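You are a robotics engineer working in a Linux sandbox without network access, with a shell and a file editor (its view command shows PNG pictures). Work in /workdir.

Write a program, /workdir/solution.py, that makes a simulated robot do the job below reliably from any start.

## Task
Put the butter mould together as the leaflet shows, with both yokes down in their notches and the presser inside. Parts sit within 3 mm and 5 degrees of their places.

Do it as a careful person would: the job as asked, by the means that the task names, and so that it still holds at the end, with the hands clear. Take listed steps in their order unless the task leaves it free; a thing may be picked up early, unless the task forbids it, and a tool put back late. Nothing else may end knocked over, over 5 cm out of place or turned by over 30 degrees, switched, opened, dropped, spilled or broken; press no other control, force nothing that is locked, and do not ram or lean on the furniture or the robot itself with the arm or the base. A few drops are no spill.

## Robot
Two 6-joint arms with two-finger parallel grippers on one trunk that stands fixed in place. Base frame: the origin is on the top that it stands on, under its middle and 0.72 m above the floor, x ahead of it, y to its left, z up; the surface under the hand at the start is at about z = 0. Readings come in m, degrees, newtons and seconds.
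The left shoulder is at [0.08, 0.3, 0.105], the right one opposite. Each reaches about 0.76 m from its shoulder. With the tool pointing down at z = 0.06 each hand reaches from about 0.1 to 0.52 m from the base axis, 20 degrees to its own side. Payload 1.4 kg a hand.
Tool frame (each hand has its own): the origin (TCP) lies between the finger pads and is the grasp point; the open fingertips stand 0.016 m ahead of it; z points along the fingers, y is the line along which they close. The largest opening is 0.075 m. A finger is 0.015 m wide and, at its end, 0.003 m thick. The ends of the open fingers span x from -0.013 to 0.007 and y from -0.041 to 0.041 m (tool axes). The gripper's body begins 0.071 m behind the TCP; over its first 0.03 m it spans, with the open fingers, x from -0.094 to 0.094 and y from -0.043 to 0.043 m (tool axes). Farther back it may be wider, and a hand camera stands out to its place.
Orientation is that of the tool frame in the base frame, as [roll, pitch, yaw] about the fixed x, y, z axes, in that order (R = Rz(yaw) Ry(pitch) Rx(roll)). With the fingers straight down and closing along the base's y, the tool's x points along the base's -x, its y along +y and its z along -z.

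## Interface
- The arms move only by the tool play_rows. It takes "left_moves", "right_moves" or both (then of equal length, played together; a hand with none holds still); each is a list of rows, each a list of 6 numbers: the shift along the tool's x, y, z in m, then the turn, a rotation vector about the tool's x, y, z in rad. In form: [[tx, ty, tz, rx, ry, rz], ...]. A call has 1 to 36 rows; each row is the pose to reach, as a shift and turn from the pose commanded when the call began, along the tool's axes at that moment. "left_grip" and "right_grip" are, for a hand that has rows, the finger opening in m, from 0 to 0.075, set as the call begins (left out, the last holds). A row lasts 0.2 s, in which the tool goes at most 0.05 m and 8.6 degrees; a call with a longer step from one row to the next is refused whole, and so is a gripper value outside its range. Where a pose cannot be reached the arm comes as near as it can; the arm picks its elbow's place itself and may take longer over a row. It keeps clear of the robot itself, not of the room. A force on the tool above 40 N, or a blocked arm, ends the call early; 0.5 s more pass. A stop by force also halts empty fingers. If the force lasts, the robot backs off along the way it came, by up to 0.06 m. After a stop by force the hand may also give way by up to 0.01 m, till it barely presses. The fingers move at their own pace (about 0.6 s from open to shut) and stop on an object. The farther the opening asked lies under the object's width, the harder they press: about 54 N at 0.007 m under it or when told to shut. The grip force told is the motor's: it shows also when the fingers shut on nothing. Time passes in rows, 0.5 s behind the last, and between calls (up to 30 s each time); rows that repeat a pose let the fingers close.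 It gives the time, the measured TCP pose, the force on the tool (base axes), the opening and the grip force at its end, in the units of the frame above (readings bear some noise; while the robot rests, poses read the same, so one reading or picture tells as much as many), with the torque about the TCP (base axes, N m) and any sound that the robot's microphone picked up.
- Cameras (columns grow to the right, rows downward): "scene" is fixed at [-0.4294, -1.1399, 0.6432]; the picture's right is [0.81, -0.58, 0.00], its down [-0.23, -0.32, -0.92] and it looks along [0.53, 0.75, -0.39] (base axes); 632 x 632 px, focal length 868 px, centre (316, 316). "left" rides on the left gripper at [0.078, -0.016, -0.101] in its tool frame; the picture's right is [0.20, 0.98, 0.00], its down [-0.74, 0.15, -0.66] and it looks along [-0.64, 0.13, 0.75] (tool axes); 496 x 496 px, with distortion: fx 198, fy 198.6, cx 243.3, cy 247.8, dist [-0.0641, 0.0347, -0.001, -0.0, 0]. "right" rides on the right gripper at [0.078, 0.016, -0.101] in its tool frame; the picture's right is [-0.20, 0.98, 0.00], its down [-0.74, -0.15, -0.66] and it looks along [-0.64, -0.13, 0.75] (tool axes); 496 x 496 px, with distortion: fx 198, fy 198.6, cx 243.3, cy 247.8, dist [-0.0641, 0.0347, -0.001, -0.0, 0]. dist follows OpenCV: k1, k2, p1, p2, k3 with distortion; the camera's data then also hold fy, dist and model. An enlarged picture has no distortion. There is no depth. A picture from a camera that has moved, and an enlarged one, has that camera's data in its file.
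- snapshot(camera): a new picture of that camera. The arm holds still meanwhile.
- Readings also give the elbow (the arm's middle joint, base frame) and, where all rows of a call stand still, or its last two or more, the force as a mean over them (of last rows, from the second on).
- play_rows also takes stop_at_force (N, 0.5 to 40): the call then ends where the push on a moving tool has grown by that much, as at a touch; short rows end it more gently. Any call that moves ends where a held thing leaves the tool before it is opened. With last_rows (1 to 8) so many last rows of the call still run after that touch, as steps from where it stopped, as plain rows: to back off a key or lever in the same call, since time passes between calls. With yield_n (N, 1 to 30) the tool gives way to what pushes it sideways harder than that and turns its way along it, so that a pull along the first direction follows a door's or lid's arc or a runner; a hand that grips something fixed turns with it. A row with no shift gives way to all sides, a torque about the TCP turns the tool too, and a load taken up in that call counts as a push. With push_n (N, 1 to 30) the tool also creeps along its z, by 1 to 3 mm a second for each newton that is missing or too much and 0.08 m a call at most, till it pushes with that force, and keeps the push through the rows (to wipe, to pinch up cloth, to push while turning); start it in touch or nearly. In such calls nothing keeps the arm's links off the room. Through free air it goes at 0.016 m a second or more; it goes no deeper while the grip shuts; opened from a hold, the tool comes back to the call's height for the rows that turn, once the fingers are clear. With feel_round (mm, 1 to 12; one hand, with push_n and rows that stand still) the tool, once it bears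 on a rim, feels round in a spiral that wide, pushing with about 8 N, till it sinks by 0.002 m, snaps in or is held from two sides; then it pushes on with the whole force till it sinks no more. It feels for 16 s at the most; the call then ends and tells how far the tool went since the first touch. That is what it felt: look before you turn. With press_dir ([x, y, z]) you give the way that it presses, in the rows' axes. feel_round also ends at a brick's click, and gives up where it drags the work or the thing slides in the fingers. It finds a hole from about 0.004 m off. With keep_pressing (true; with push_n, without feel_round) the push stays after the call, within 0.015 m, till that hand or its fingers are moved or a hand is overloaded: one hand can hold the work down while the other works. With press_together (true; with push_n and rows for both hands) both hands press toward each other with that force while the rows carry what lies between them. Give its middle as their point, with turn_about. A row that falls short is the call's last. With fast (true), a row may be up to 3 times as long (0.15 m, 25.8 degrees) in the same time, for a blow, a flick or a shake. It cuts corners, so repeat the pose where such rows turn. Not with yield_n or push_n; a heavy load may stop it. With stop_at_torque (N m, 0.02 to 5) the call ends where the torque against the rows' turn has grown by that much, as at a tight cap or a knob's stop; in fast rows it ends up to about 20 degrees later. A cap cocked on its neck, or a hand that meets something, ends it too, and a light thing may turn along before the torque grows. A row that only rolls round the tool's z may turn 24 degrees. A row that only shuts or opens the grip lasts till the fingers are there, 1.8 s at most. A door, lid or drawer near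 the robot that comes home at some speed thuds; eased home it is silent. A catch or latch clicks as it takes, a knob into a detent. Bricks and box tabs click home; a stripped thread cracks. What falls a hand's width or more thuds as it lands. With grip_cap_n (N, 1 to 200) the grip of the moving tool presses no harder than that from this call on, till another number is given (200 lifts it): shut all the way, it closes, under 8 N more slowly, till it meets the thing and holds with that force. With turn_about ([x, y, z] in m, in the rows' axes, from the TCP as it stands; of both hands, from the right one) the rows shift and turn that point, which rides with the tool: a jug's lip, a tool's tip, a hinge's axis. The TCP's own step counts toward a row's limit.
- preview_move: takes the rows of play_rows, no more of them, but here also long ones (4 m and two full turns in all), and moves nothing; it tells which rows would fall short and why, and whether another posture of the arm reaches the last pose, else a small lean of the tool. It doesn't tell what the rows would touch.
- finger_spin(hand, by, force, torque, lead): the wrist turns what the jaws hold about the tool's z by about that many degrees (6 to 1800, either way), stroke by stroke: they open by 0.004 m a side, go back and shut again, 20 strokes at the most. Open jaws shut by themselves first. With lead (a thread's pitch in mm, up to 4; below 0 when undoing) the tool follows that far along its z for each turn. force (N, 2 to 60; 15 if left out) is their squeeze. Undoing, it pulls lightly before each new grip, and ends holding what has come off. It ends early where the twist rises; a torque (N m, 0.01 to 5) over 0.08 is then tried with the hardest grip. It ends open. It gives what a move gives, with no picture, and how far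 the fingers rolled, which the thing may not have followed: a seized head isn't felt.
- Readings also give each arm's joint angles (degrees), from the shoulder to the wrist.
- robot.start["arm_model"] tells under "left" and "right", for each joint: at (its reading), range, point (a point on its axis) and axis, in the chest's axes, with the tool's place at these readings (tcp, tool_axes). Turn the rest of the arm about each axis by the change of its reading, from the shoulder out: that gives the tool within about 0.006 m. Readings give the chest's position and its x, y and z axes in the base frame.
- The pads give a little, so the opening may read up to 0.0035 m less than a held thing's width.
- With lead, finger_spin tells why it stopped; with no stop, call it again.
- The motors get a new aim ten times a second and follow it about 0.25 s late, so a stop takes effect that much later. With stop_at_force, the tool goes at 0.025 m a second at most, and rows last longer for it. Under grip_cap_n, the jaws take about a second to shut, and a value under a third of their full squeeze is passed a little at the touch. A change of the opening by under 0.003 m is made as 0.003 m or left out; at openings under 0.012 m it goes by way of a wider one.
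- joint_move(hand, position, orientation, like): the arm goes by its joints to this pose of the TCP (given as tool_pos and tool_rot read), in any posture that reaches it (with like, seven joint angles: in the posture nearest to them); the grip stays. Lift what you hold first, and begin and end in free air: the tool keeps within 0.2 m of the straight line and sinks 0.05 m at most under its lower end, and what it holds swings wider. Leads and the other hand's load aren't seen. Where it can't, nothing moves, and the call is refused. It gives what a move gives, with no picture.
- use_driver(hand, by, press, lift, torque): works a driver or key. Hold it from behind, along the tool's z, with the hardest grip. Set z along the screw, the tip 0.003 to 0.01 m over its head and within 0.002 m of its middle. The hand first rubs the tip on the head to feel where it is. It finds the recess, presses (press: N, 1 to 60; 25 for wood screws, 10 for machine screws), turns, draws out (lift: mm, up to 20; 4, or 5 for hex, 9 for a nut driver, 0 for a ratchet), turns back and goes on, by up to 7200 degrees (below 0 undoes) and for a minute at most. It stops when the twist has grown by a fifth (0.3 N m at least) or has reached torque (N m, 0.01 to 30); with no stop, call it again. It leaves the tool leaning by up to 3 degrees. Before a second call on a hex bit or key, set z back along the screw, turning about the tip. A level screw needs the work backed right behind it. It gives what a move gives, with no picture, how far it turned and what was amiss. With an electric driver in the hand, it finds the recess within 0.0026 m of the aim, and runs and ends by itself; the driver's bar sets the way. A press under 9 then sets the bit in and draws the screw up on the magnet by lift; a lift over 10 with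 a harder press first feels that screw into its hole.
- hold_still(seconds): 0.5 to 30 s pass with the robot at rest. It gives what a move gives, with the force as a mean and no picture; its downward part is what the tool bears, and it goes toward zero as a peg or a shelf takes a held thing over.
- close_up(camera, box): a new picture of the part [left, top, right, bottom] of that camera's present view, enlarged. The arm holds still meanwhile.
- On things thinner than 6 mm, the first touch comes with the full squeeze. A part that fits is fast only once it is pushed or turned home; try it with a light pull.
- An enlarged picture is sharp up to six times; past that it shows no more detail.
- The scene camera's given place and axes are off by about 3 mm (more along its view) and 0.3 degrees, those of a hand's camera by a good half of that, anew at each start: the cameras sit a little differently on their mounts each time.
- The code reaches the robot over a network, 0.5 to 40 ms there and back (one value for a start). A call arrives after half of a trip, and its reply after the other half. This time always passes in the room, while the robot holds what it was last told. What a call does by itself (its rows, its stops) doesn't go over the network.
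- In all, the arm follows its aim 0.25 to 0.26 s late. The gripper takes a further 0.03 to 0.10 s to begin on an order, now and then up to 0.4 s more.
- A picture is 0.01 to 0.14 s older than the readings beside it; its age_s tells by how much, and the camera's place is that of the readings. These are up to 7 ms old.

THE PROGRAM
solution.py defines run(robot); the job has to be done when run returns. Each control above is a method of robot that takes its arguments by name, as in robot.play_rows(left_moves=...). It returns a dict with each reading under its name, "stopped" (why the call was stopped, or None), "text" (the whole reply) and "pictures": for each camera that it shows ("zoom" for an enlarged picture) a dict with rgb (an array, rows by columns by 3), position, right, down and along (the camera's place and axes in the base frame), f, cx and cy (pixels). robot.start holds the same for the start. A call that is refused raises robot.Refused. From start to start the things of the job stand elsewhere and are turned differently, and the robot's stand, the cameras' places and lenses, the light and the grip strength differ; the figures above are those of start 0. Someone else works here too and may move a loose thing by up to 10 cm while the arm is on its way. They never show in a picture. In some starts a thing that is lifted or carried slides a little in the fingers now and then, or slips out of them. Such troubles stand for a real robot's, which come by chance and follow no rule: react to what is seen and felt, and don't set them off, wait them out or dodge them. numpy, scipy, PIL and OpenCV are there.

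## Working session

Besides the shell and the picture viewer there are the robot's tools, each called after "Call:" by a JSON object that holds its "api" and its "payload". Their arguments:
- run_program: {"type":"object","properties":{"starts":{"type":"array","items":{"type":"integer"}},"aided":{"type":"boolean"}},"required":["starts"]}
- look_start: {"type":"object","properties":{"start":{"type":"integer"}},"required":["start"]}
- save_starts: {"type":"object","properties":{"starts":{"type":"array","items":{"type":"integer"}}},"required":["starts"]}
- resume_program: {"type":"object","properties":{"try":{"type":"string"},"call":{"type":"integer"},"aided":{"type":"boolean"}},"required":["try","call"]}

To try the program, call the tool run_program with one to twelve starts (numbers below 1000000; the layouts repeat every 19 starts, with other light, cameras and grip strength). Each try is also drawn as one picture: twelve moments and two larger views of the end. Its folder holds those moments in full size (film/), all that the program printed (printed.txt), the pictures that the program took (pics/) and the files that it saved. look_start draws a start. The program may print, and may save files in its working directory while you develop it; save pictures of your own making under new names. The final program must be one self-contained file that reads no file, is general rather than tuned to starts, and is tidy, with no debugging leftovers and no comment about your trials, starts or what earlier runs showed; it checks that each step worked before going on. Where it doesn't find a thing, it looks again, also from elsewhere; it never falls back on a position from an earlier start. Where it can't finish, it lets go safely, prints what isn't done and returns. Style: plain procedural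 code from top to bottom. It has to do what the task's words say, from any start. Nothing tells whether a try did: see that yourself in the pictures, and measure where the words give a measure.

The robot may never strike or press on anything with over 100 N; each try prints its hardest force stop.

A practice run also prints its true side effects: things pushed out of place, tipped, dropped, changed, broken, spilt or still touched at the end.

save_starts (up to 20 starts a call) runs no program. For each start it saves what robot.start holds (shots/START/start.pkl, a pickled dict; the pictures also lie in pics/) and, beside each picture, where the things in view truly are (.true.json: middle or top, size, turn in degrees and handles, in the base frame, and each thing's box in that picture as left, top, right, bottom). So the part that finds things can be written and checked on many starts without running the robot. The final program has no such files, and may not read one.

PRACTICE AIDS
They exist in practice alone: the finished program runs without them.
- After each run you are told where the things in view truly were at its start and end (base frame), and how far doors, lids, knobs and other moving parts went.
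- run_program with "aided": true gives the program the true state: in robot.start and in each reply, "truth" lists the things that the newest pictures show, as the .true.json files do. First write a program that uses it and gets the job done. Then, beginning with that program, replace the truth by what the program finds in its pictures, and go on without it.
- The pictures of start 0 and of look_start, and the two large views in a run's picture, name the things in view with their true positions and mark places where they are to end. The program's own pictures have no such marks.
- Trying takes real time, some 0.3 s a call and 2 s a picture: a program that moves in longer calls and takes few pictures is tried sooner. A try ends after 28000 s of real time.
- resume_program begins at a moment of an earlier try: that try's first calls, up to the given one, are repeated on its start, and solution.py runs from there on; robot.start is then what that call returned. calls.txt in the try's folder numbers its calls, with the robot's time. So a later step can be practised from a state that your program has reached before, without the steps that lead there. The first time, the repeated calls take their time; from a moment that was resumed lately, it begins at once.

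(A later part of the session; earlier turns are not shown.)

Call:
{"api": "run_program", "payload": {"starts": [6013,6014,6015,6016,6017,6018,6019,6020,6021,6022,6023,6024], "aided": true}}

```text
start 6013: the program ran to its end; ended at 1027 s after 467 calls; force stops 0; side effects: none; picture: runs/066_start6013/film.png
truly, at the start (base frame, m): carved mould base middle [0.231, -0.067, 0.011], turned -161.0 degrees; mould side middle [0.345, 0.168, 0.046], turned 0.0 degrees; mould end middle [0.325, -0.284, 0.046], turned -90.0 degrees; mould yoke middle [0.337, 0.252, 0.019], turned -76.0 degrees; mould side middle [0.345, 0.112, 0.046], turned 0.0 degrees; mould end middle [0.325, -0.336, 0.046], turned -90.0 degrees; mould yoke middle [0.309, 0.331, 0.019], turned 131.0 degrees; butter presser middle [0.437, -0.157, 0.05], turned 92.0 degrees; cream crock middle [0.685, 0.4, 0.075], turned -90.0 degrees; leaflet middle [0.637, 0.01, 0.133], turned -77.0 degrees; butter crock middle [0.695, -0.56, 0.045], turned -90.0 degrees
truly, at the end (base frame, m): carved mould base middle [0.223, -0.075, 0.011], turned -161.0 degrees; mould side middle [0.211, -0.041, 0.05], turned 19.0 degrees; mould end middle [0.166, -0.095, 0.05], turned 19.0 degrees; mould yoke middle [0.149, -0.1, 0.076], turned -161.0 degrees; mould side middle [0.235, -0.109, 0.05], turned -161.0 degrees; mould end middle [0.28, -0.055, 0.05], turned 19.0 degrees; mould yoke middle [0.297, -0.05, 0.076], turned 19.0 degrees; butter presser middle [0.222, -0.076, 0.072], turned -161.0 degrees
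[121] Setback: end 1 has left the fingers
[275] Setback: yoke 2 has left the fingers
[325]   !! play_rows stopped in row 29 (left hand): the held thing left the tool; the commanded pose is now the measured one ['heard: thud']
[327] Setback: yoke 2 has left the fingers
[454] Setback: presser has left the fingers
[467] The mould is put together.

start 6014: the program ran to its end; ended at 709 s after 213 calls; force stops 0; side effects: none; picture: runs/066_start6014/film.png
truly, at the start (base frame, m): carved mould base middle [0.35, -0.279, 0.011], turned -55.0 degrees; mould side middle [0.295, 0.018, 0.046], turned 0.0 degrees; mould end middle [0.275, -0.434, 0.046], turned -90.0 degrees; mould yoke middle [0.392, 0.077, 0.019], turned -76.0 degrees; mould side middle [0.295, -0.038, 0.046], turned 0.0 degrees; mould end middle [0.275, -0.486, 0.046], turned -90.0 degrees; mould yoke middle [0.227, 0.156, 0.019], turned -179.0 degrees; butter presser middle [0.349, -0.623, 0.05], turned 8.0 degrees; leaflet middle [0.576, -0.373, 0.133], turned -90.0 degrees; cream crock middle [0.635, 0.25, 0.075], turned -90.0 degrees
truly, at the end (base frame, m): carved mould base middle [0.345, -0.278, 0.011], turned -56.0 degrees; mould side middle [0.375, -0.259, 0.05], turned -56.0 degrees; mould end middle [0.275, -0.434, 0.046], turned -90.0 degrees; mould yoke middle [0.392, 0.077, 0.019], turned -76.0 degrees; mould side middle [0.315, -0.299, 0.05], turned 124.0 degrees; mould end middle [0.275, -0.486, 0.046], turned -90.0 degrees; mould yoke middle [0.227, 0.156, 0.019], turned -179.0 degrees; butter presser middle [0.349, -0.623, 0.05], turned 8.0 degrees
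[98] Setback: end 2 is not seen where it should be
[109] Setback: end 1 is not between the fingers
[119] Setback: end 1 is not seen where it should be
[128] Setback: end 1 is not between the fingers
[138] Setback: end 1 is not seen where it should be
[149] Setback: end 1 is not between the fingers
[159] Setback: end 1 is not seen where it should be
[170] Setback: end 1 is not between the fingers
[180] Setback: end 1 is not seen where it should be
[191] Setback: end 1 is not between the fingers
[200] Setback: end 1 is not seen where it should be
[210] Setback: end 1 is not between the fingers
[213] Not done: end 1, end 2, yoke 1, yoke 2, presser

start 6015: the program ran to its end; ended at 649 s after 337 calls; force stops 0; side effects: none; picture: runs/066_start6015/film.png
truly, at the start (base frame, m): carved mould base middle [0.429, -0.135, 0.011], turned 175.0 degrees; mould side middle [0.345, 0.168, 0.046], turned 0.0 degrees; mould end middle [0.325, -0.284, 0.046], turned -90.0 degrees; mould yoke middle [0.359, 0.266, 0.019], turned 176.0 degrees; mould side middle [0.345, 0.112, 0.046], turned 0.0 degrees; mould end middle [0.325, -0.336, 0.046], turned -90.0 degrees; mould yoke middle [0.21, -0.036, 0.019], turned 84.0 degrees; butter presser middle [0.243, -0.546, 0.05], turned -10.0 degrees; cream crock middle [0.685, 0.4, 0.075], turned -90.0 degrees; leaflet middle [0.678, -0.115, 0.133], turned -93.0 degrees; butter crock middle [0.695, -0.56, 0.045], turned -90.0 degrees
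truly, at the end (base frame, m): carved mould base middle [0.431, -0.135, 0.011], turned 175.0 degrees; mould side middle [0.427, -0.171, 0.05], turned 175.0 degrees; mould end middle [0.49, -0.141, 0.05], turned -5.0 degrees; mould yoke middle [0.508, -0.143, 0.076], turned -5.0 degrees; mould side middle [0.433, -0.1, 0.05], turned -5.0 degrees; mould end middle [0.371, -0.131, 0.05], turned -5.0 degrees; mould yoke middle [0.353, -0.129, 0.076], turned 175.0 degrees; butter presser middle [0.43, -0.135, 0.072], turned 175.0 degrees
[125] Setback: end 2 has left the fingers
[326] Setback: presser has left the fingers
[337] The mould is put together.

start 6016: the program ran to its end; ended at 872 s after 410 calls; force stops 0; side effects: none; picture: runs/066_start6016/film.png
truly, at the start (base frame, m): carved mould base middle [0.386, -0.007, 0.011], turned -29.0 degrees; mould side middle [0.345, 0.268, 0.046], turned 0.0 degrees; mould end middle [0.325, -0.184, 0.046], turned -90.0 degrees; mould yoke middle [0.138, 0.438, 0.019], turned 82.0 degrees; mould side middle [0.345, 0.212, 0.046], turned 0.0 degrees; mould end middle [0.325, -0.236, 0.046], turned -90.0 degrees; mould yoke middle [0.326, 0.374, 0.019], turned -25.0 degrees; butter presser middle [0.303, -0.376, 0.05], turned 55.0 degrees; butter crock middle [0.695, -0.46, 0.045], turned -90.0 degrees; cream crock middle [0.685, 0.5, 0.075], turned -90.0 degrees; leaflet middle [0.675, 0.05, 0.133], turned -95.0 degrees
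truly, at the end (base frame, m): carved mould base middle [0.387, -0.007, 0.011], turned -30.0 degrees; mould side middle [0.405, 0.024, 0.05], turned -30.0 degrees; mould end middle [0.439, -0.038, 0.05], turned -30.0 degrees; mould yoke middle [0.319, 0.031, 0.076], turned 150.0 degrees; mould side middle [0.369, -0.039, 0.05], turned 150.0 degrees; mould end middle [0.335, 0.022, 0.05], turned -30.0 degrees; mould yoke middle [0.454, -0.046, 0.076], turned -30.0 degrees; butter presser middle [0.387, -0.006, 0.072], turned 150.0 degrees
[149] Setback: end 2 has left the fingers
[163] Setback: end 2 is not between the fingers
[201] Setback: end 2 is not between the fingers
[290]   !! play_rows stopped in row 6 (left hand): the held thing left the tool; the commanded pose is now the measured one ['heard: thud']
[292] Setback: yoke 1 has left the fingers
[370] Setback: yoke 1 has left the fingers
[397] Setback: presser has left the fingers
[410] The mould is put together.

start 6017: the program ran to its end; ended at 1031 s after 368 calls; force stops 0; side effects: none; picture: runs/066_start6017/film.png
truly, at the start (base frame, m): carved mould base middle [0.317, 0.002, 0.011], turned 126.0 degrees; mould side middle [0.345, 0.268, 0.046], turned 0.0 degrees; mould end middle [0.325, -0.184, 0.046], turned -90.0 degrees; mould yoke middle [0.408, 0.413, 0.019], turned 63.0 degrees; mould side middle [0.345, 0.212, 0.046], turned 0.0 degrees; mould end middle [0.325, -0.236, 0.046], turned -90.0 degrees; butter presser middle [0.389, -0.37, 0.05], turned -35.0 degrees; leaflet middle [0.652, -0.102, 0.133], turned -79.0 degrees; butter crock middle [0.695, -0.46, 0.045], turned -90.0 degrees; cream crock middle [0.685, 0.5, 0.075], turned -90.0 degrees
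truly, at the end (base frame, m): carved mould base middle [0.316, 0.005, 0.011], turned 124.0 degrees; mould side middle [0.283, -0.017, 0.05], turned 124.0 degrees; mould yoke middle [0.408, 0.413, 0.019], turned 63.0 degrees; mould side middle [0.346, 0.026, 0.05], turned -56.0 degrees; mould end middle [0.256, -0.13, 0.038], turned -89.0 degrees; butter presser middle [0.389, -0.37, 0.05], turned -35.0 degrees
[125] Setback: end 1 has left the fingers
[213] Setback: end 1 is not found
[235] Setback: end 1 is not seen where it should be
[275] Setback: end 2 has not found both housings
[302] Setback: end 2 has not found both housings
[353] Setback: end 2 has not found both housings
[368] Not done: end 1, end 2, yoke 1, yoke 2, presser

start 6018: the program ran to its end; ended at 887 s after 423 calls; force stops 0; side effects: none; picture: runs/066_start6018/film.png
truly, at the start (base frame, m): carved mould base middle [0.27, -0.248, 0.011], turned -62.0 degrees; mould side middle [0.295, 0.018, 0.046], turned 0.0 degrees; mould end middle [0.275, -0.434, 0.046], turned -90.0 degrees; mould yoke middle [0.464, -0.013, 0.019], turned 41.0 degrees; mould side middle [0.295, -0.038, 0.046], turned 0.0 degrees; mould end middle [0.275, -0.486, 0.046], turned -90.0 degrees; mould yoke middle [0.24, 0.162, 0.019], turned -2.0 degrees; butter presser middle [0.286, -0.626, 0.05], turned 40.0 degrees; leaflet middle [0.576, -0.383, 0.133], turned -90.0 degrees; cream crock middle [0.635, 0.25, 0.075], turned -90.0 degrees
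truly, at the end (base frame, m): carved mould base middle [0.272, -0.247, 0.011], turned -63.0 degrees; mould side middle [0.239, -0.263, 0.05], turned 117.0 degrees; mould end middle [0.244, -0.193, 0.05], turned -63.0 degrees; mould yoke middle [0.306, -0.316, 0.076], turned -63.0 degrees; mould side middle [0.304, -0.231, 0.05], turned -63.0 degrees; mould end middle [0.298, -0.3, 0.05], turned -63.0 degrees; mould yoke middle [0.236, -0.177, 0.076], turned -63.0 degrees; butter presser middle [0.272, -0.247, 0.072], turned 117.0 degrees
[41] Setback: side 2 has left the fingers
[160] Setback: end 1 has left the fingers
[227] Setback: yoke 2 has left the fingers
[412] Setback: presser has left the fingers
[423] The mould is put together.

start 6019: the program ran to its end; ended at 1070 s after 412 calls; force stops 0; side effects: none; picture: runs/066_start6019/film.png
truly, at the start (base frame, m): carved mould base middle [0.28, -0.092, 0.011], turned 18.0 degrees; mould side middle [0.295, 0.118, 0.046], turned 0.0 degrees; mould end middle [0.275, -0.334, 0.046], turned -90.0 degrees; mould yoke middle [0.358, 0.193, 0.019], turned -100.0 degrees; mould side middle [0.295, 0.062, 0.046], turned 0.0 degrees; mould end middle [0.275, -0.386, 0.046], turned -90.0 degrees; mould yoke middle [0.164, 0.209, 0.019], turned 3.0 degrees; butter presser middle [0.192, -0.525, 0.05], turned -127.0 degrees; leaflet middle [0.589, -0.188, 0.133], turned -97.0 degrees; cream crock middle [0.635, 0.35, 0.075], turned -90.0 degrees; butter crock middle [0.645, -0.61, 0.045], turned -90.0 degrees
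truly, at the end (base frame, m): carved mould base middle [0.291, -0.092, 0.011], turned 21.0 degrees; mould side middle [0.304, -0.125, 0.05], turned -159.0 degrees; mould end middle [0.347, -0.07, 0.05], turned 22.0 degrees; mould yoke middle [0.219, -0.12, 0.076], turned -158.0 degrees; mould side middle [0.278, -0.058, 0.05], turned 21.0 degrees; mould end middle [0.235, -0.114, 0.05], turned 22.0 degrees; mould yoke middle [0.363, -0.063, 0.076], turned -158.0 degrees; butter presser middle [0.192, -0.525, 0.05], turned -127.0 degrees
[222] Setback: yoke 2 has left the fingers
[265] Setback: yoke 2 is not seen where it should be
[288] Setback: the fingers did not close on yoke 2
[302] Setback: the fingers did not close on yoke 2
[317] Setback: the fingers did not close on yoke 2
[334] Setback: the fingers did not close on yoke 2
[348] Setback: the fingers did not close on yoke 2
[361] Setback: the fingers did not close on yoke 2
[374] Setback: the fingers did not close on yoke 2
[387] Setback: the fingers did not close on yoke 2
[399] Setback: the fingers did not close on yoke 2
[410] Setback: yoke 2 has been moved
[412] Not done: yoke 2, presser

start 6020: the program ran to its end; ended at 551 s after 294 calls; force stops 0; side effects: none; picture: runs/066_start6020/film.png
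truly, at the start (base frame, m): carved mould base middle [0.254, -0.126, 0.011], turned 70.0 degrees; mould side middle [0.345, 0.168, 0.046], turned 0.0 degrees; mould end middle [0.325, -0.284, 0.046], turned -90.0 degrees; mould yoke middle [0.287, 0.232, 0.019], turned 41.0 degrees; mould side middle [0.345, 0.112, 0.046], turned 0.0 degrees; mould end middle [0.325, -0.336, 0.046], turned -90.0 degrees; mould yoke middle [0.438, 0.356, 0.019], turned -101.0 degrees; butter presser middle [0.184, -0.429, 0.05], turned -102.0 degrees; leaflet middle [0.559, -0.221, 0.133], turned -72.0 degrees; cream crock middle [0.685, 0.4, 0.075], turned -90.0 degrees; butter crock middle [0.695, -0.56, 0.045], turned -90.0 degrees
truly, at the end (base frame, m): carved mould base middle [0.252, -0.131, 0.011], turned 70.0 degrees; mould side middle [0.218, -0.119, 0.05], turned 70.0 degrees; mould end middle [0.272, -0.075, 0.05], turned -110.0 degrees; mould yoke middle [0.225, -0.204, 0.076], turned -110.0 degrees; mould side middle [0.285, -0.143, 0.05], turned -110.0 degrees; mould end middle [0.23, -0.187, 0.05], turned -110.0 degrees; mould yoke middle [0.278, -0.058, 0.076], turned -110.0 degrees; butter presser middle [0.25, -0.131, 0.072], turned -110.0 degrees
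[254] Setback: yoke 2 has left the fingers
[294] The mould is put together.

start 6021: the program ran to its end; ended at 714 s after 339 calls; force stops 0; side effects: none; picture: runs/066_start6021/film.png
truly, at the start (base frame, m): carved mould base middle [0.388, -0.18, 0.011], turned -90.0 degrees; mould side middle [0.345, 0.068, 0.046], turned 0.0 degrees; mould end middle [0.325, -0.384, 0.046], turned -90.0 degrees; mould yoke middle [0.141, 0.16, 0.019], turned 30.0 degrees; mould side middle [0.345, 0.012, 0.046], turned 0.0 degrees; mould end middle [0.325, -0.436, 0.046], turned -90.0 degrees; mould yoke middle [0.393, 0.306, 0.019], turned -176.0 degrees; butter presser middle [0.296, -0.609, 0.05], turned -2.0 degrees; leaflet middle [0.623, -0.203, 0.133], turned -86.0 degrees; cream crock middle [0.685, 0.3, 0.075], turned -90.0 degrees
truly, at the end (base frame, m): carved mould base middle [0.386, -0.179, 0.011], turned -91.0 degrees; mould side middle [0.421, -0.18, 0.05], turned -91.0 degrees; mould end middle [0.384, -0.24, 0.05], turned -91.0 degrees; mould yoke middle [0.384, -0.257, 0.076], turned -91.0 degrees; mould side middle [0.349, -0.179, 0.05], turned 89.0 degrees; mould end middle [0.386, -0.119, 0.05], turned -91.0 degrees; mould yoke middle [0.387, -0.101, 0.076], turned -91.0 degrees; butter presser middle [0.384, -0.181, 0.072], turned 89.0 degrees
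[99] Setback: side 1 has left the fingers
[168] Setback: end 2 has left the fingers
[219]   !! play_rows stopped in row 7 (left hand): the held thing left the tool; the commanded pose is now the measured one []
[221] Setback: yoke 1 has left the fingers
[339] The mould is put together.

start 6022: the program ran to its end; ended at 675 s after 328 calls; force stops 0; side effects: none; picture: runs/066_start6022/film.png
truly, at the start (base frame, m): carved mould base middle [0.24, -0.111, 0.011], turned 148.0 degrees; mould side middle [0.345, 0.168, 0.046], turned 0.0 degrees; mould end middle [0.325, -0.284, 0.046], turned -90.0 degrees; mould yoke middle [0.438, -0.097, 0.019], turned -175.0 degrees; mould side middle [0.345, 0.112, 0.046], turned 0.0 degrees; mould end middle [0.325, -0.336, 0.046], turned -90.0 degrees; mould yoke middle [0.277, 0.319, 0.019], turned -28.0 degrees; butter presser middle [0.197, -0.433, 0.05], turned 39.0 degrees; leaflet middle [0.625, -0.122, 0.133], turned -75.0 degrees; cream crock middle [0.685, 0.4, 0.075], turned -90.0 degrees; butter crock middle [0.695, -0.56, 0.045], turned -90.0 degrees
truly, at the end (base frame, m): carved mould base middle [0.238, -0.108, 0.011], turned 147.0 degrees; mould side middle [0.257, -0.078, 0.05], turned -33.0 degrees; mould end middle [0.187, -0.075, 0.05], turned -34.0 degrees; mould yoke middle [0.173, -0.065, 0.076], turned 147.0 degrees; mould side middle [0.218, -0.138, 0.05], turned 147.0 degrees; mould end middle [0.288, -0.141, 0.05], turned -33.0 degrees; mould yoke middle [0.303, -0.151, 0.076], turned 147.0 degrees; butter presser middle [0.237, -0.108, 0.072], turned 146.0 degrees
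[107] Setback: end 2 has left the fingers
[328] The mould is put together.

start 6023: the program ran to its end; ended at 699 s after 331 calls; force stops 0; side effects: none; picture: runs/066_start6023/film.png
truly, at the start (base frame, m): carved mould base middle [0.352, -0.102, 0.011], turned 51.0 degrees; mould side middle [0.295, 0.118, 0.046], turned 0.0 degrees; mould end middle [0.275, -0.334, 0.046], turned -90.0 degrees; mould yoke middle [0.455, 0.16, 0.019], turned -36.0 degrees; mould side middle [0.295, 0.062, 0.046], turned 0.0 degrees; mould end middle [0.275, -0.386, 0.046], turned -90.0 degrees; mould yoke middle [0.257, 0.264, 0.019], turned 98.0 degrees; butter presser middle [0.248, -0.505, 0.05], turned 112.0 degrees; leaflet middle [0.608, -0.203, 0.133], turned -96.0 degrees; cream crock middle [0.635, 0.35, 0.075], turned -90.0 degrees; butter crock middle [0.645, -0.61, 0.045], turned -90.0 degrees
truly, at the end (base frame, m): carved mould base middle [0.337, -0.111, 0.011], turned 48.0 degrees; mould side middle [0.363, -0.136, 0.05], turned -132.0 degrees; mould end middle [0.377, -0.067, 0.05], turned -132.0 degrees; mould yoke middle [0.389, -0.054, 0.076], turned -132.0 degrees; mould side middle [0.31, -0.087, 0.05], turned 48.0 degrees; mould end middle [0.296, -0.156, 0.05], turned -132.0 degrees; mould yoke middle [0.284, -0.169, 0.076], turned 48.0 degrees; butter presser middle [0.336, -0.112, 0.072], turned -132.0 degrees
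[95] Setback: side 1 has left the fingers
[124] Setback: end 2 has left the fingers
[331] The mould is put together.

start 6024: the program ran to its end; ended at 592 s after 283 calls; force stops 0; side effects: none; picture: runs/066_start6024/film.png
truly, at the start (base frame, m): carved mould base middle [0.379, 0.052, 0.011], turned -180.0 degrees; mould side middle [0.345, 0.268, 0.046], turned 0.0 degrees; mould end middle [0.325, -0.184, 0.046], turned -90.0 degrees; mould yoke middle [0.325, 0.373, 0.019], turned -76.0 degrees; mould side middle [0.345, 0.212, 0.046], turned 0.0 degrees; mould end middle [0.325, -0.236, 0.046], turned -90.0 degrees; mould yoke middle [0.148, 0.054, 0.019], turned 87.0 degrees; butter presser middle [0.412, -0.105, 0.05], turned 25.0 degrees; butter crock middle [0.695, -0.46, 0.045], turned -90.0 degrees; leaflet middle [0.669, 0.058, 0.133], turned -88.0 degrees; cream crock middle [0.685, 0.5, 0.075], turned -90.0 degrees
truly, at the end (base frame, m): carved mould base middle [0.377, 0.05, 0.011], turned 179.0 degrees; mould side middle [0.377, 0.085, 0.05], turned -1.0 degrees; mould end middle [0.436, 0.048, 0.05], turned -1.0 degrees; mould yoke middle [0.299, 0.051, 0.076], turned 179.0 degrees; mould side middle [0.376, 0.013, 0.05], turned 179.0 degrees; mould end middle [0.317, 0.05, 0.05], turned -1.0 degrees; mould yoke middle [0.454, 0.048, 0.076], turned 179.0 degrees; butter presser middle [0.377, 0.048, 0.072], turned -1.0 degrees
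[128] Setback: end 2 has left the fingers
[212] Setback: yoke 2 has left the fingers
[283] The mould is put together.
```

```bash
cd /workdir; grep -v " led \| hover " runs/066_start6014/log.txt | cut -c1-190 | head -110
```

```text
  (search_upright 4.6s)
  (search_upright 5.1s)
  (search_upright 10.6s)
  (search_upright 5.0s)
  (search_upright 4.4s)
  (search_upright 3.4s)
  look 1 c7 scene  LOST ['base', 'end rack', 'side rack', 'yoke 1', 'yoke 2'] 
  look 2 c9 left leaflet:83/0.20 LOST ['base', 'end rack', 'side rack', 'yoke 1', 'yoke 2'] 
  look 3 c10 scene  LOST ['base', 'side rack', 'yoke 1', 'yoke 2'] 
  look 4 c12 left leaflet:130/0.04 endrack:133/0.45 end1:76/0.42 end2:71/0.59 LOST ['base', 'side rack', 'yoke 1', 'yoke 2'] 
  look 5 c13 scene  LOST ['base', 'side rack', 'yoke 1', 'yoke 2'] 
  look 6 c15 left  LOST ['base', 'side rack', 'yoke 1', 'yoke 2'] 
  look 7 c16 scene endrack:63/0.59 LOST ['base', 'side rack', 'yoke 1', 'yoke 2'] 
  look 8 c19 right leaflet:76/0.24 endrack:144/0.47 end1:77/0.51 end2:78/0.55 LOST ['base', 'side rack', 'yoke 1', 'yoke 2'] 
  look 9 c20 scene endrack:89/0.52 LOST ['side rack', 'yoke 1', 'yoke 2'] 
  look 10 c22 right endrack:145/0.42 end1:72/0.33 end2:72/0.42 base:525/0.95 LOST ['side rack', 'yoke 1', 'yoke 2'] 
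  look 11 c23 scene base:651/0.97 LOST ['side rack', 'yoke 1', 'yoke 2'] 
  look 12 c25 right base:449/0.98 LOST ['side rack', 'yoke 1', 'yoke 2'] 
  look 13 c28 left endrack:87/0.53 base:584/0.98 LOST ['side rack'] 
  look 14 c30 left leaflet:103/0.30 endrack:126/0.33 end1:24/0.29 end2:31/0.32 base:525/0.90  
  look 15 c32 left   
  look 16 c34 left   
  look 17 c37 right leaflet:64/0.23 end2:35/0.49 base:215/0.98  
TAKE side 1 right call 37 [ 0.  0. 52.] [ 0.3  0.  -1. ]
   sought end 1 near [354.6  17.3  45.5] 1.1s
  look 18 c39 right end1:40/0.12 end2:29/0.21 base:333/0.95 LOST ['end 1']  ERR end2[ 81 397   0] end2[ 81 449   0]
   sought end 1 near [354.6  17.3  45.5] 2.3s
  look 19 c41 right base:260/0.92 LOST ['end 1']  ERR end2[ 81 397   0] end2[ 81 449   0]
   sought end 1 near [354.6  17.3  45.5] 2.3s
  look 20 c47 right end2:30/0.27 base:316/0.94 side1:159/0.99 LOST ['end 1']  ERR end2[ 81 397   0] end2[ 81 449   0]
 fit side 1 call 49 right (1, -1) hold [-0.1 -0.7 53.3]
   sought end 1 near [354.6  17.3  45.5] 1.1s
  look 21 c51 right base:277/0.99 side1:134/0.97 LOST ['end 1']  ERR side1[ 2  0 -2] end2[ 81 397   0] end2[ 81 449   0]
   sought end 1 near [354.6  17.3  45.5] 1.7s
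  look 22 c53 right presser:52/0.58 base:262/0.98 side1:134/0.96 LOST ['end 1']  ERR end2[ 81 397   0] end2[ 81 449   0]
   sought end 1 near [354.6  17.3  45.5] 3.2s
  look 23 c54 scene base:535/0.94 side1:338/0.80 LOST ['end 1']  ERR end2[ 80 397  -1] end2[ 80 449  -1]
   sought end 1 near [354.6  17.3  45.5] 1.5s
  look 24 c60 right base:250/0.91 side1:95/0.62 LOST ['end 1']  ERR end2[ 82 396  -1] end2[ 82 448  -1]
   sought end 1 near [354.6  17.3  45.5] 3.0s
      truth mould end [ 275. -434.   46.] tilt 0 yaw -90.0
  look 25 c61 scene end2:17/0.59 base:380/0.93 side1:263/0.83 LOST ['end 1']  ERR end2[ 80 397  -1] end2[ 80 449  -1]
      end [ 0.5  0.9 -0.2] [ 0.  -0.2  0.3] F 
  base moved [ 4.8 -2.3] -0.0 q [  6.   7. 110.  53.  13.  63.]
   sought end 1 near [354.6  17.3  45.5] 2.1s
  look 26 c65 right base:325/0.85 LOST ['end 1']  ERR end2[ 80 397  -1] end2[ 80 449  -1]
   sought end 1 near [354.6  17.3  45.5] 3.2s
  look 27 c66 scene base:414/0.92 LOST ['end 1']  ERR end2[ 80 397  -1] end2[ 80 449  -1]
TAKE side 2 right call 66 [25.  0. 52.] [ 0.  0. -1.]
   sought end 1 near [354.6  17.3  45.5] 1.5s
  look 28 c68 right endrack:17/0.35 end1:79/0.05 base:451/0.87 LOST ['end 1']  ERR end2[ 80 396   0] end2[ 80 448   0]
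   sought end 1 near [354.6  17.3  45.5] 1.6s
  look 29 c71 right end1:42/0.02 base:248/0.79 LOST ['end 1']  ERR end2[ 79 396   0] end2[ 79 448   0]
   sought end 1 near [354.6  17.3  45.5] 2.4s
  look 30 c76 right endrack:20/0.55 end1:79/0.03 base:353/0.84 side2:92/1.00 LOST ['end 1']  ERR end2[ 80 396   0] end2[ 80 448   0]
 fit side 2 call 78 right (1, -1) hold [25.9 -0.7 53.3]
   sought end 1 near [354.6  17.3  45.5] 3.2s
  look 31 c80 right end2:16/0.12 base:142/0.96 side2:73/0.68 LOST ['end 1']  ERR end2[ 80 397   0] end2[ 80 449   0]
   sought end 1 near [354.6  17.3  45.5] 3.6s
  look 32 c82 right base:122/0.99 side2:70/0.53 LOST ['end 1']  ERR end2[ 80 397   0] end2[ 80 449   0]
   sought end 1 near [354.6  17.3  45.5] 8.4s
      truth mould end [ 275. -434.   46.] tilt 0 yaw -90.0
  look 33 c83 scene base:292/0.89 side2:262/0.68 LOST ['end 1']  ERR end2[ 80 396   0] end2[ 80 448   0]
   sought end 1 near [354.6  17.3  45.5] 4.0s
  look 34 c85 right base:132/0.95 side2:68/0.75 LOST ['end 1']  ERR end2[ 80 396   0] end2[ 80 448   0]
   SHIFTED base  [-7.7 -0.1 -0.  -0.   0.  -0.5]
   sought end 1 near [354.6  17.3  45.5] 11.0s
  look 35 c89 right base:153/0.80 side2:42/0.60 LOST ['end 1']  ERR end2[ 79 397   0] end2[ 79 449   0]
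   sought end 1 near [354.6  17.3  45.5] 7.5s
  look 36 c90 scene base:240/0.80 side2:223/0.70 LOST ['end 1']  ERR end2[ 79 397   0] end2[ 79 449   0]
      end [-0.   0.2 -0.6] [0.1 0.3 0.2] F 
  base moved [-7.8 -0.6] -0.7 q [  14.  -11.  128.   61.   -3. -109.]
   sought end 1 near [354.6  17.3  45.5] 2.3s
  look 37 c94 right end2:27/0.22 base:231/0.80 LOST ['end 1']  ERR end2[ 79 397   0] end2[ 79 449   0]
   sought end 1 near [354.6  17.3  45.5] 5.5s
  look 38 c95 scene end2:37/0.03 base:253/0.85 LOST ['end 1']  ERR end2[ 79 397   0] end2[ 79 449   0]
TAKE end 2 right call 95 [ 0.  0. 54.] [ 0.3  0.  -1. ]
   sought end 1 near [354.6  17.3  45.5] 3.3s
   sought end 2 near [346.  -43.3  45.5] 2.3s
  look 39 c97 right endrack:34/0.32 end1:79/0.05 end2:83/0.13 base:247/0.56 LOST ['end 1', 'end 2'] 
   sought end 1 near [354.6  17.3  45.5] 2.6s
   sought end 2 near [346.  -43.3  45.5] 4.0s
  look 40 c98 scene end2:53/0.04 LOST ['end 1', 'end 2'] 
>>> [98] Setback: end 2 is not seen where it should be
   sought end 1 near [354.6  17.3  45.5] 2.2s
   sought end 2 near [346.  -43.3  45.5] 1.4s
  look 41 c101 left endrack:24/0.42 end1:81/0.10 end2:67/0.07 base:333/0.65 LOST ['end 1', 'end 2'] 
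   sought end 2 near [346.  -43.3  45.5] 2.9s
  look 42 c103 scene end2:64/0.02 base:76/0.76 LOST ['end 2'] 
TAKE end 1 right call 103 [ 0.  0. 54.] [ 0.3  0.  -1. ]
   sought end 1 near [356.   15.2  45.5] 1.5s
   sought end 2 near [346.  -43.3  45.5] 3.0s
  look 43 c105 right endrack:32/0.47 end1:83/0.11 end2:79/0.04 base:143/0.60 LOST ['end 1', 'end 2'] 
   sought end 2 near [346.  -43.3  45.5] 5.3s
  look 44 c106 scene end1:30/0.47 end2:58/0.10 LOST ['end 2'] 
   sought end 1 near [356.2  16.   45.5] 3.3s
   sought end 1 near [356.2  16.   45.5] 2.0s
   sought end 2 near [346.  -43.3  45.5] 2.8s
  look 45 c109 right endrack:25/0.16 end1:68/0.09 end2:54/0.04 LOST ['end 1', 'end 2'] 
>>> [109] Setback: end 1 is not between the fingers
   sought end 1 near [356.2  16.   45.5] 4.1s
   sought end 2 near [346.  -43.3  45.5] 4.2s
  look 46 c114 left endrack:23/0.17 end1:81/0.14 end2:62/0.05 base:82/0.98 LOST ['end 1', 'end 2'] 
   sought end 2 near [346.  -43.3  45.5] 1.9s
  look 47 c116 scene end2:65/0.02 base:74/0.73 LOST ['end 2'] 
TAKE end 1 right call 116 [ 0.  0. 54.] [ 0.4  0.  -0.9]
   sought end 1 near [356.4  15.7  45.5] 2.4s
   sought end 2 near [346.  -43.3  45.5] 1.2s
  look 48 c118 right endrack:25/0.40 end1:83/0.12 end2:80/0.04 base:60/0.97 LOST ['end 1', 'end 2'] 
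   sought end 1 near [356.4  15.7  45.5] 3.3s
```

```bash
cd /workdir && python dev/sheet.py 066_start6014 3 620 v001 v003 v004 v008 v010 v014; sed -n 490,596p src/b_vision.py
```

```text
# ------------------------------------------------------------------ search

def outline_pairs(group, rest, face, margin):
    """Points just inside and just outside the faces of a resting group that look this way, and their tones."""
    inner, outer, tones = [], [], []
    for member, pose in group.items():
        shape, pose = shape_of(member), rest @ pose
        points, outward = moved(pose, shape["points"]), shape["outward"] @ pose[:3, :3].T
        rim = outward @ face > 0.5
        rim &= points @ face > (points[rim] @ face).max() - 3 * MM
        for along in shape["along"].T:
            index = np.flatnonzero(rim & (along > 0))
            index = index[np.linspace(0, len(index) - 1, min(len(index), 14)).astype(int)]
            flat = (outward[index] - face) * margin
            inner += list(points[index] - flat)
            outer += list(points[index] + flat)
            tones += [shape["tone"][::2]] * len(index)
    return np.array(inner), np.array(outer), np.array(tones)


def explained(belief, view, but=()):
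    """The pixels that known things cover."""
    mask = np.zeros(view["open"].shape, np.uint8)
    for name, pose in in_camera(belief, view)[0].items():
        if name not in but:
            for box in shape_of(name)["boxes"]:
                paint(mask, view, moved(pose, corners(box)))
    return mask > 0


def likely_poses(belief, view, group, rest):
    """The poses on the bench at which the view best shows the outline of a resting group of things."""
    world = from_world(belief, view)
    free = view["open"] & ~explained(belief, view, group)
    layers = np.dstack([cv2.GaussianBlur(view["tones"], (0, 0), 0.8), free]).astype(np.float32)
    if "leaflet" in group:
        inner, outer, tones = outline_pairs(group, rest, rest[:3, 2], 9 * MM)
        spots, yaws = corners([np.arange(0.36, 0.7, 0.01), np.arange(-0.7, 0.7, 0.01), [0]]), np.arange(-36, 37, 3)
    else:
        inner, outer, tones = outline_pairs(group, rest, np.eye(3)[2], 3.5 * MM)
        spots, yaws = corners([np.arange(0.04, 0.66, 0.005), np.arange(-0.8, 0.8, 0.005), [0]]), np.arange(-88, 89, 4)
        middle = lookup(layers, project(view, moved(world, spots + [0, 0, inner[:, 2].min()])))
        spots = spots[(middle[:, 1] > 0.25) & (middle[:, 2] > 0)][:30000]
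    if len(spots) == 0:
        return []
    origins = moved(world, spots).astype(np.float32)[:, None]
    score = np.zeros((len(yaws), len(spots)))
    for i, yaw in enumerate(yaws):
        axes = (world @ turn(z=yaw))[:3, :3].T
        a, b = (cv2.remap(layers, project(view, origins + points @ axes).astype(np.float32), None, cv2.INTER_NEAREST)
                for points in (inner, outer))
        suits = (np.abs(a[..., 0] - tones[:, 0]) < 0.55) & (np.abs(a[..., 1] - tones[:, 1]) < 0.35) & (a[..., 2] > 0)
        score[i] = (suits * ((a - b)[..., :2].max(2) / 0.2).clip(0, 1)).mean(1)
    poses = []
    while len(poses) < 4 and score.max() > 0.3:
        i, j = np.unravel_index(score.argmax(), score.shape)
        poses.append(at(*spots[j] / MM) @ turn(z=yaws[i]) @ rest)
        score[np.ix_(np.abs((yaws - yaws[i] + 90) % 180 - 90) < 20, norm(spots - spots[j], axis=1) < 0.018)] = 0
    return poses


def tone_share(belief, view, name, box):
    """The share of what should show of a thing, within a box in its frame, that has about its tone in the view."""
    poses, up = in_camera(belief, view)
    rays = moved(poses[name], np.random.default_rng(0).uniform(*box.T, size=(400, 3)))
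    reach, tone = cast(poses, up, rays)
    mine = np.isfinite(reach) & (cast({name: poses[name]}, up, rays)[0] <= reach)
    mine &= lookup(view["open"], project(view, rays))
    error = np.abs(lookup(view["tones"], project(view, rays[mine])) - tone[mine])
    return (error < [0.6, 0.35]).all(1).sum() / max(mine.sum(), 40)


def fringe_share(belief, view, names):
    """The share of the pixels right around these things that show wood which is not accounted for."""
    near, known = (cv2.dilate(explained(belief, view, but).astype(np.uint8), np.ones((size, size))) > 0
                   for but, size in ((set(THINGS) - set(names), 13), ((), 5)))
    return (near & ~known & view["open"] & (view["tones"][..., 1] > 0.35)).sum() / max((near & ~known).sum(), 1)


def search_upright(state, view, name):
    """Seek an upright thing all over a view, and take it into the belief if it is there."""
    best, best_share = None, 0.55 if name == "leaflet" else 0.68
    rest = LEAFLET_LEAN if name == "leaflet" else levelled(state["belief"]["pose"].get(name, np.eye(4)), 0)
    group = {**group_of(state["belief"], name), **IN_RACK.get(name, {})}
    for pose in likely_poses(state["belief"], view, group, at(*-rest[:3, 3] / MM) @ rest):
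        trial = copy.deepcopy(state["belief"])
        for member, local in group.items():
            if trial["on"].get(member) != "base":
                put(trial, member, pose @ local, lying_spread(pose @ local, 10, 3))
        trial, seen = match(trial, view, list(group), state["rng"])
        count, share = tally(seen, group)
        expected = sum(len(shape_of(member)["points"]) for member in group)
        if (share > best_share and count > 0.2 * expected and fringe_share(trial, view, group) < 0.2
                and tone_share(trial, view, name, shape_of(name)["bounds"]) > 0.65):
            best, best_share = trial, share
    if best:
        state["belief"] = best
    return best is not None


def forget(belief, name):
    for member in [*group_of(belief, name), *IN_RACK.get(name, {})]:
        belief["pose"].pop(member, None)
        belief["on"].pop(member, None)


def relief_cells(points):
```

View /tmp/sheet.png

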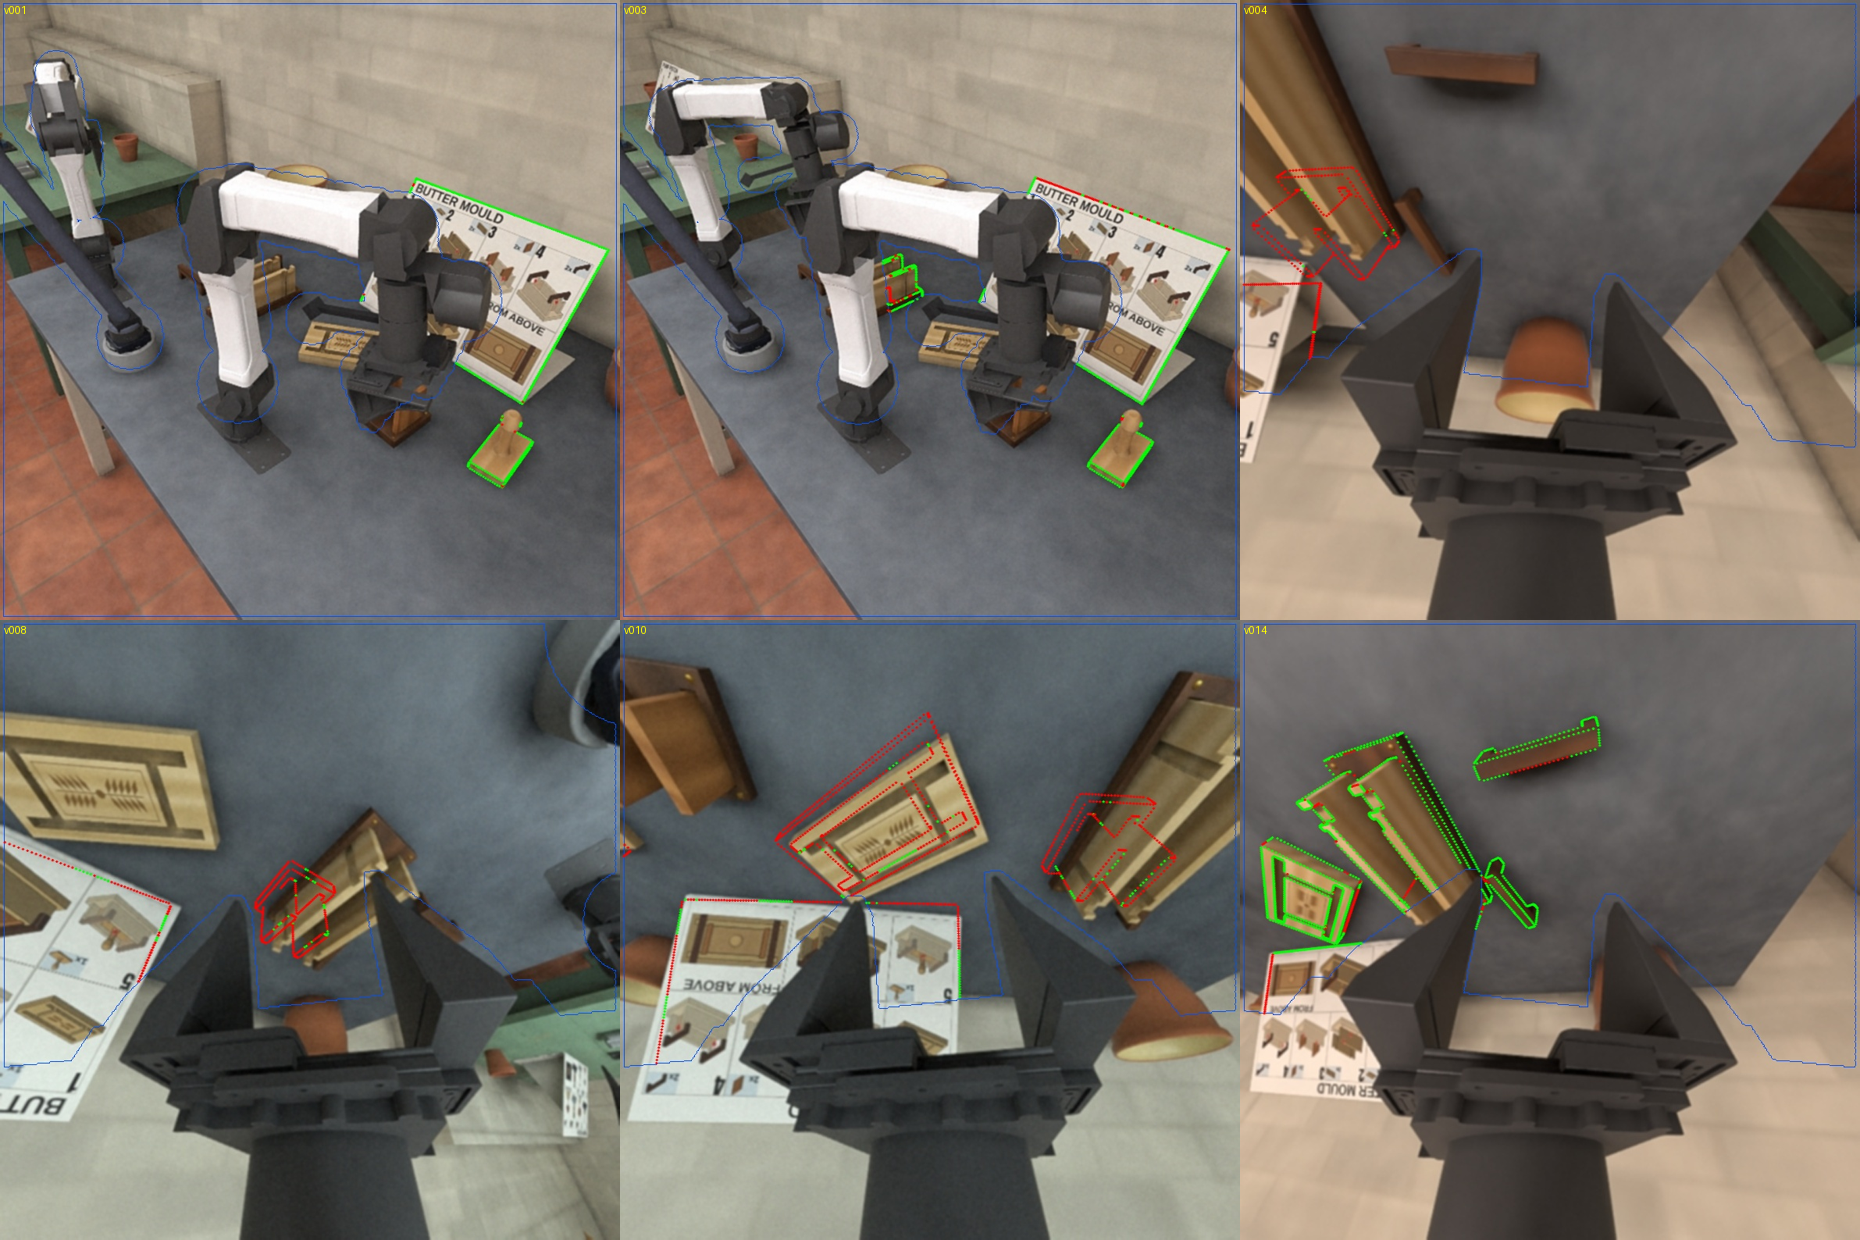

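```bash
cd /workdir && cat dev/t_upd.py; echo ----; cat dev/x_survey.py; echo ----; cat dev/lib.py | head -60; ls -d runs/*/u001.pkl | wc -l; ls -d runs/*/u001.pkl | cut -d/ -f2 | cut -d_ -f1 | uniq -c | tr '\n' ' '; ls runs/066_start6014/pics | head
```

```text
import sys; sys.path.insert(0,'/workdir/dev')
from lib import *
run=sys.argv[1]
for n in map(int,sys.argv[2:]):
    for seed in range(3):
        st,cam,pic,truth=load_look(run,n)
        if seed: st['rng']=np.random.default_rng(seed)
        view=make_view(st['belief'],cam,pic,st['arms']); update(st,view)
        print(n,cam,sorted(st['trusted']),' '.join('%s:%d/%.2f'%(k.replace(' ',''),*v) for k,v in view['seen'].items() if v[0]>15),view['denies'])
----
def run(robot):
    state = new_state(robot); t=_time.time()
    print(survey(state), _time.time()-t); show(state); dump(state,'survey')
    print({h: np.degrees(o) for h,o in state['belief']['offset'].items()})
    print({h: (np.degrees(a['lag'][1]).round(2).tolist(),np.degrees(a['lag'][-1]).round(2).tolist()) for h,a in state['arms'].items()})
    cv2.imwrite('free.png', (state['free']*2000).clip(0,255).astype('u1')[::-1,::-1].repeat(4,0).repeat(4,1))
----
import glob,pickle,json,sys,os,time
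src=''.join(open(f).read() for f in sorted(glob.glob('/workdir/src/*.py')))
exec(compile(src,'src','exec'))
np.set_printoptions(precision=2,suppress=True,linewidth=200)
def overlay(belief,view,rgb,scale=2,names=None):
    im=cv2.resize(np.ascontiguousarray(rgb[:,:,::-1]),None,fx=scale,fy=scale,interpolation=cv2.INTER_CUBIC)
    m=cv2.resize(view['open'].astype('u1'),None,fx=scale,fy=scale); cv2.drawContours(im,cv2.findContours(m,cv2.RETR_LIST,cv2.CHAIN_APPROX_NONE)[0],-1,(255,80,0),1)
    e=visible_edges(belief,view,names or list(in_camera(belief,view)[0]))
    if len(e['name']):
        px,nr,_=linearise(belief,view,e); off,cl=nearest_ridges(view,e,px,nr,2)
        for u,o,c in zip(px,off,cl): cv2.circle(im,tuple(np.round(((u+.5)*scale-.5)*4).astype(int)),4,(0,255,0) if abs(o)<1 and c>.5 else (0,0,255),-1,cv2.LINE_AA,2)
    return im
def truth_poses(truth):
    B={}; n={}
    for t in truth:
        c=t['centre']; nm=t['name']; a=t['yaw']
        for key,k,z,da in(('base','base',0,0),('side','side',8,0),(' end','end',8,90),('yoke','yoke',0,90),('press','presser',0,0),('leaf','leaflet',0,0)):
            if key in nm: B.setdefault(k,[]).append(at(c[0]*1e3,c[1]*1e3,z)@turn(z=a+da))
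    return B
from PIL import Image
def load_look(run,n,offset=0):
    st,cam,call,truth=pickle.load(open('/workdir/runs/%s/u%03d.pkl'%(run,n),'rb'))
    fs=sorted(glob.glob('/workdir/runs/%s/pics/*_zoom.png'%run))
    f=sorted(fs,key=lambda x:int(os.path.basename(x).split('_')[0]))[n-1]
    pic=json.load(open(f[:-4]+'.json')); pic['rgb']=np.array(Image.open(f).convert('RGB'))
    st.setdefault('lost',set()); st.setdefault('hint',{})
    return st,cam,pic,truth
268
      2 011       1 012       1 013       1 014       1 015       1 016       4 017       6 018       9 019      12 020       3 021       3 022      12 023       1 024       1 025      12 026       6 027      12 028       1 029       8 030       8 031      12 032       3 034       4 035       6 037       1 038       1 039       4 040       6 041       1 042       4 045       1 046       1 047       8 051      12 052      12 055      12 056      12 057      12 058      12 059       1 061      12 062      12 063       1 064       1 065      12 066 000_left.json
000_left.png
000_right.json
000_right.png
000_scene.json
000_scene.png
008_zoom.json
008_zoom.png
011_zoom.json
011_zoom.png
```

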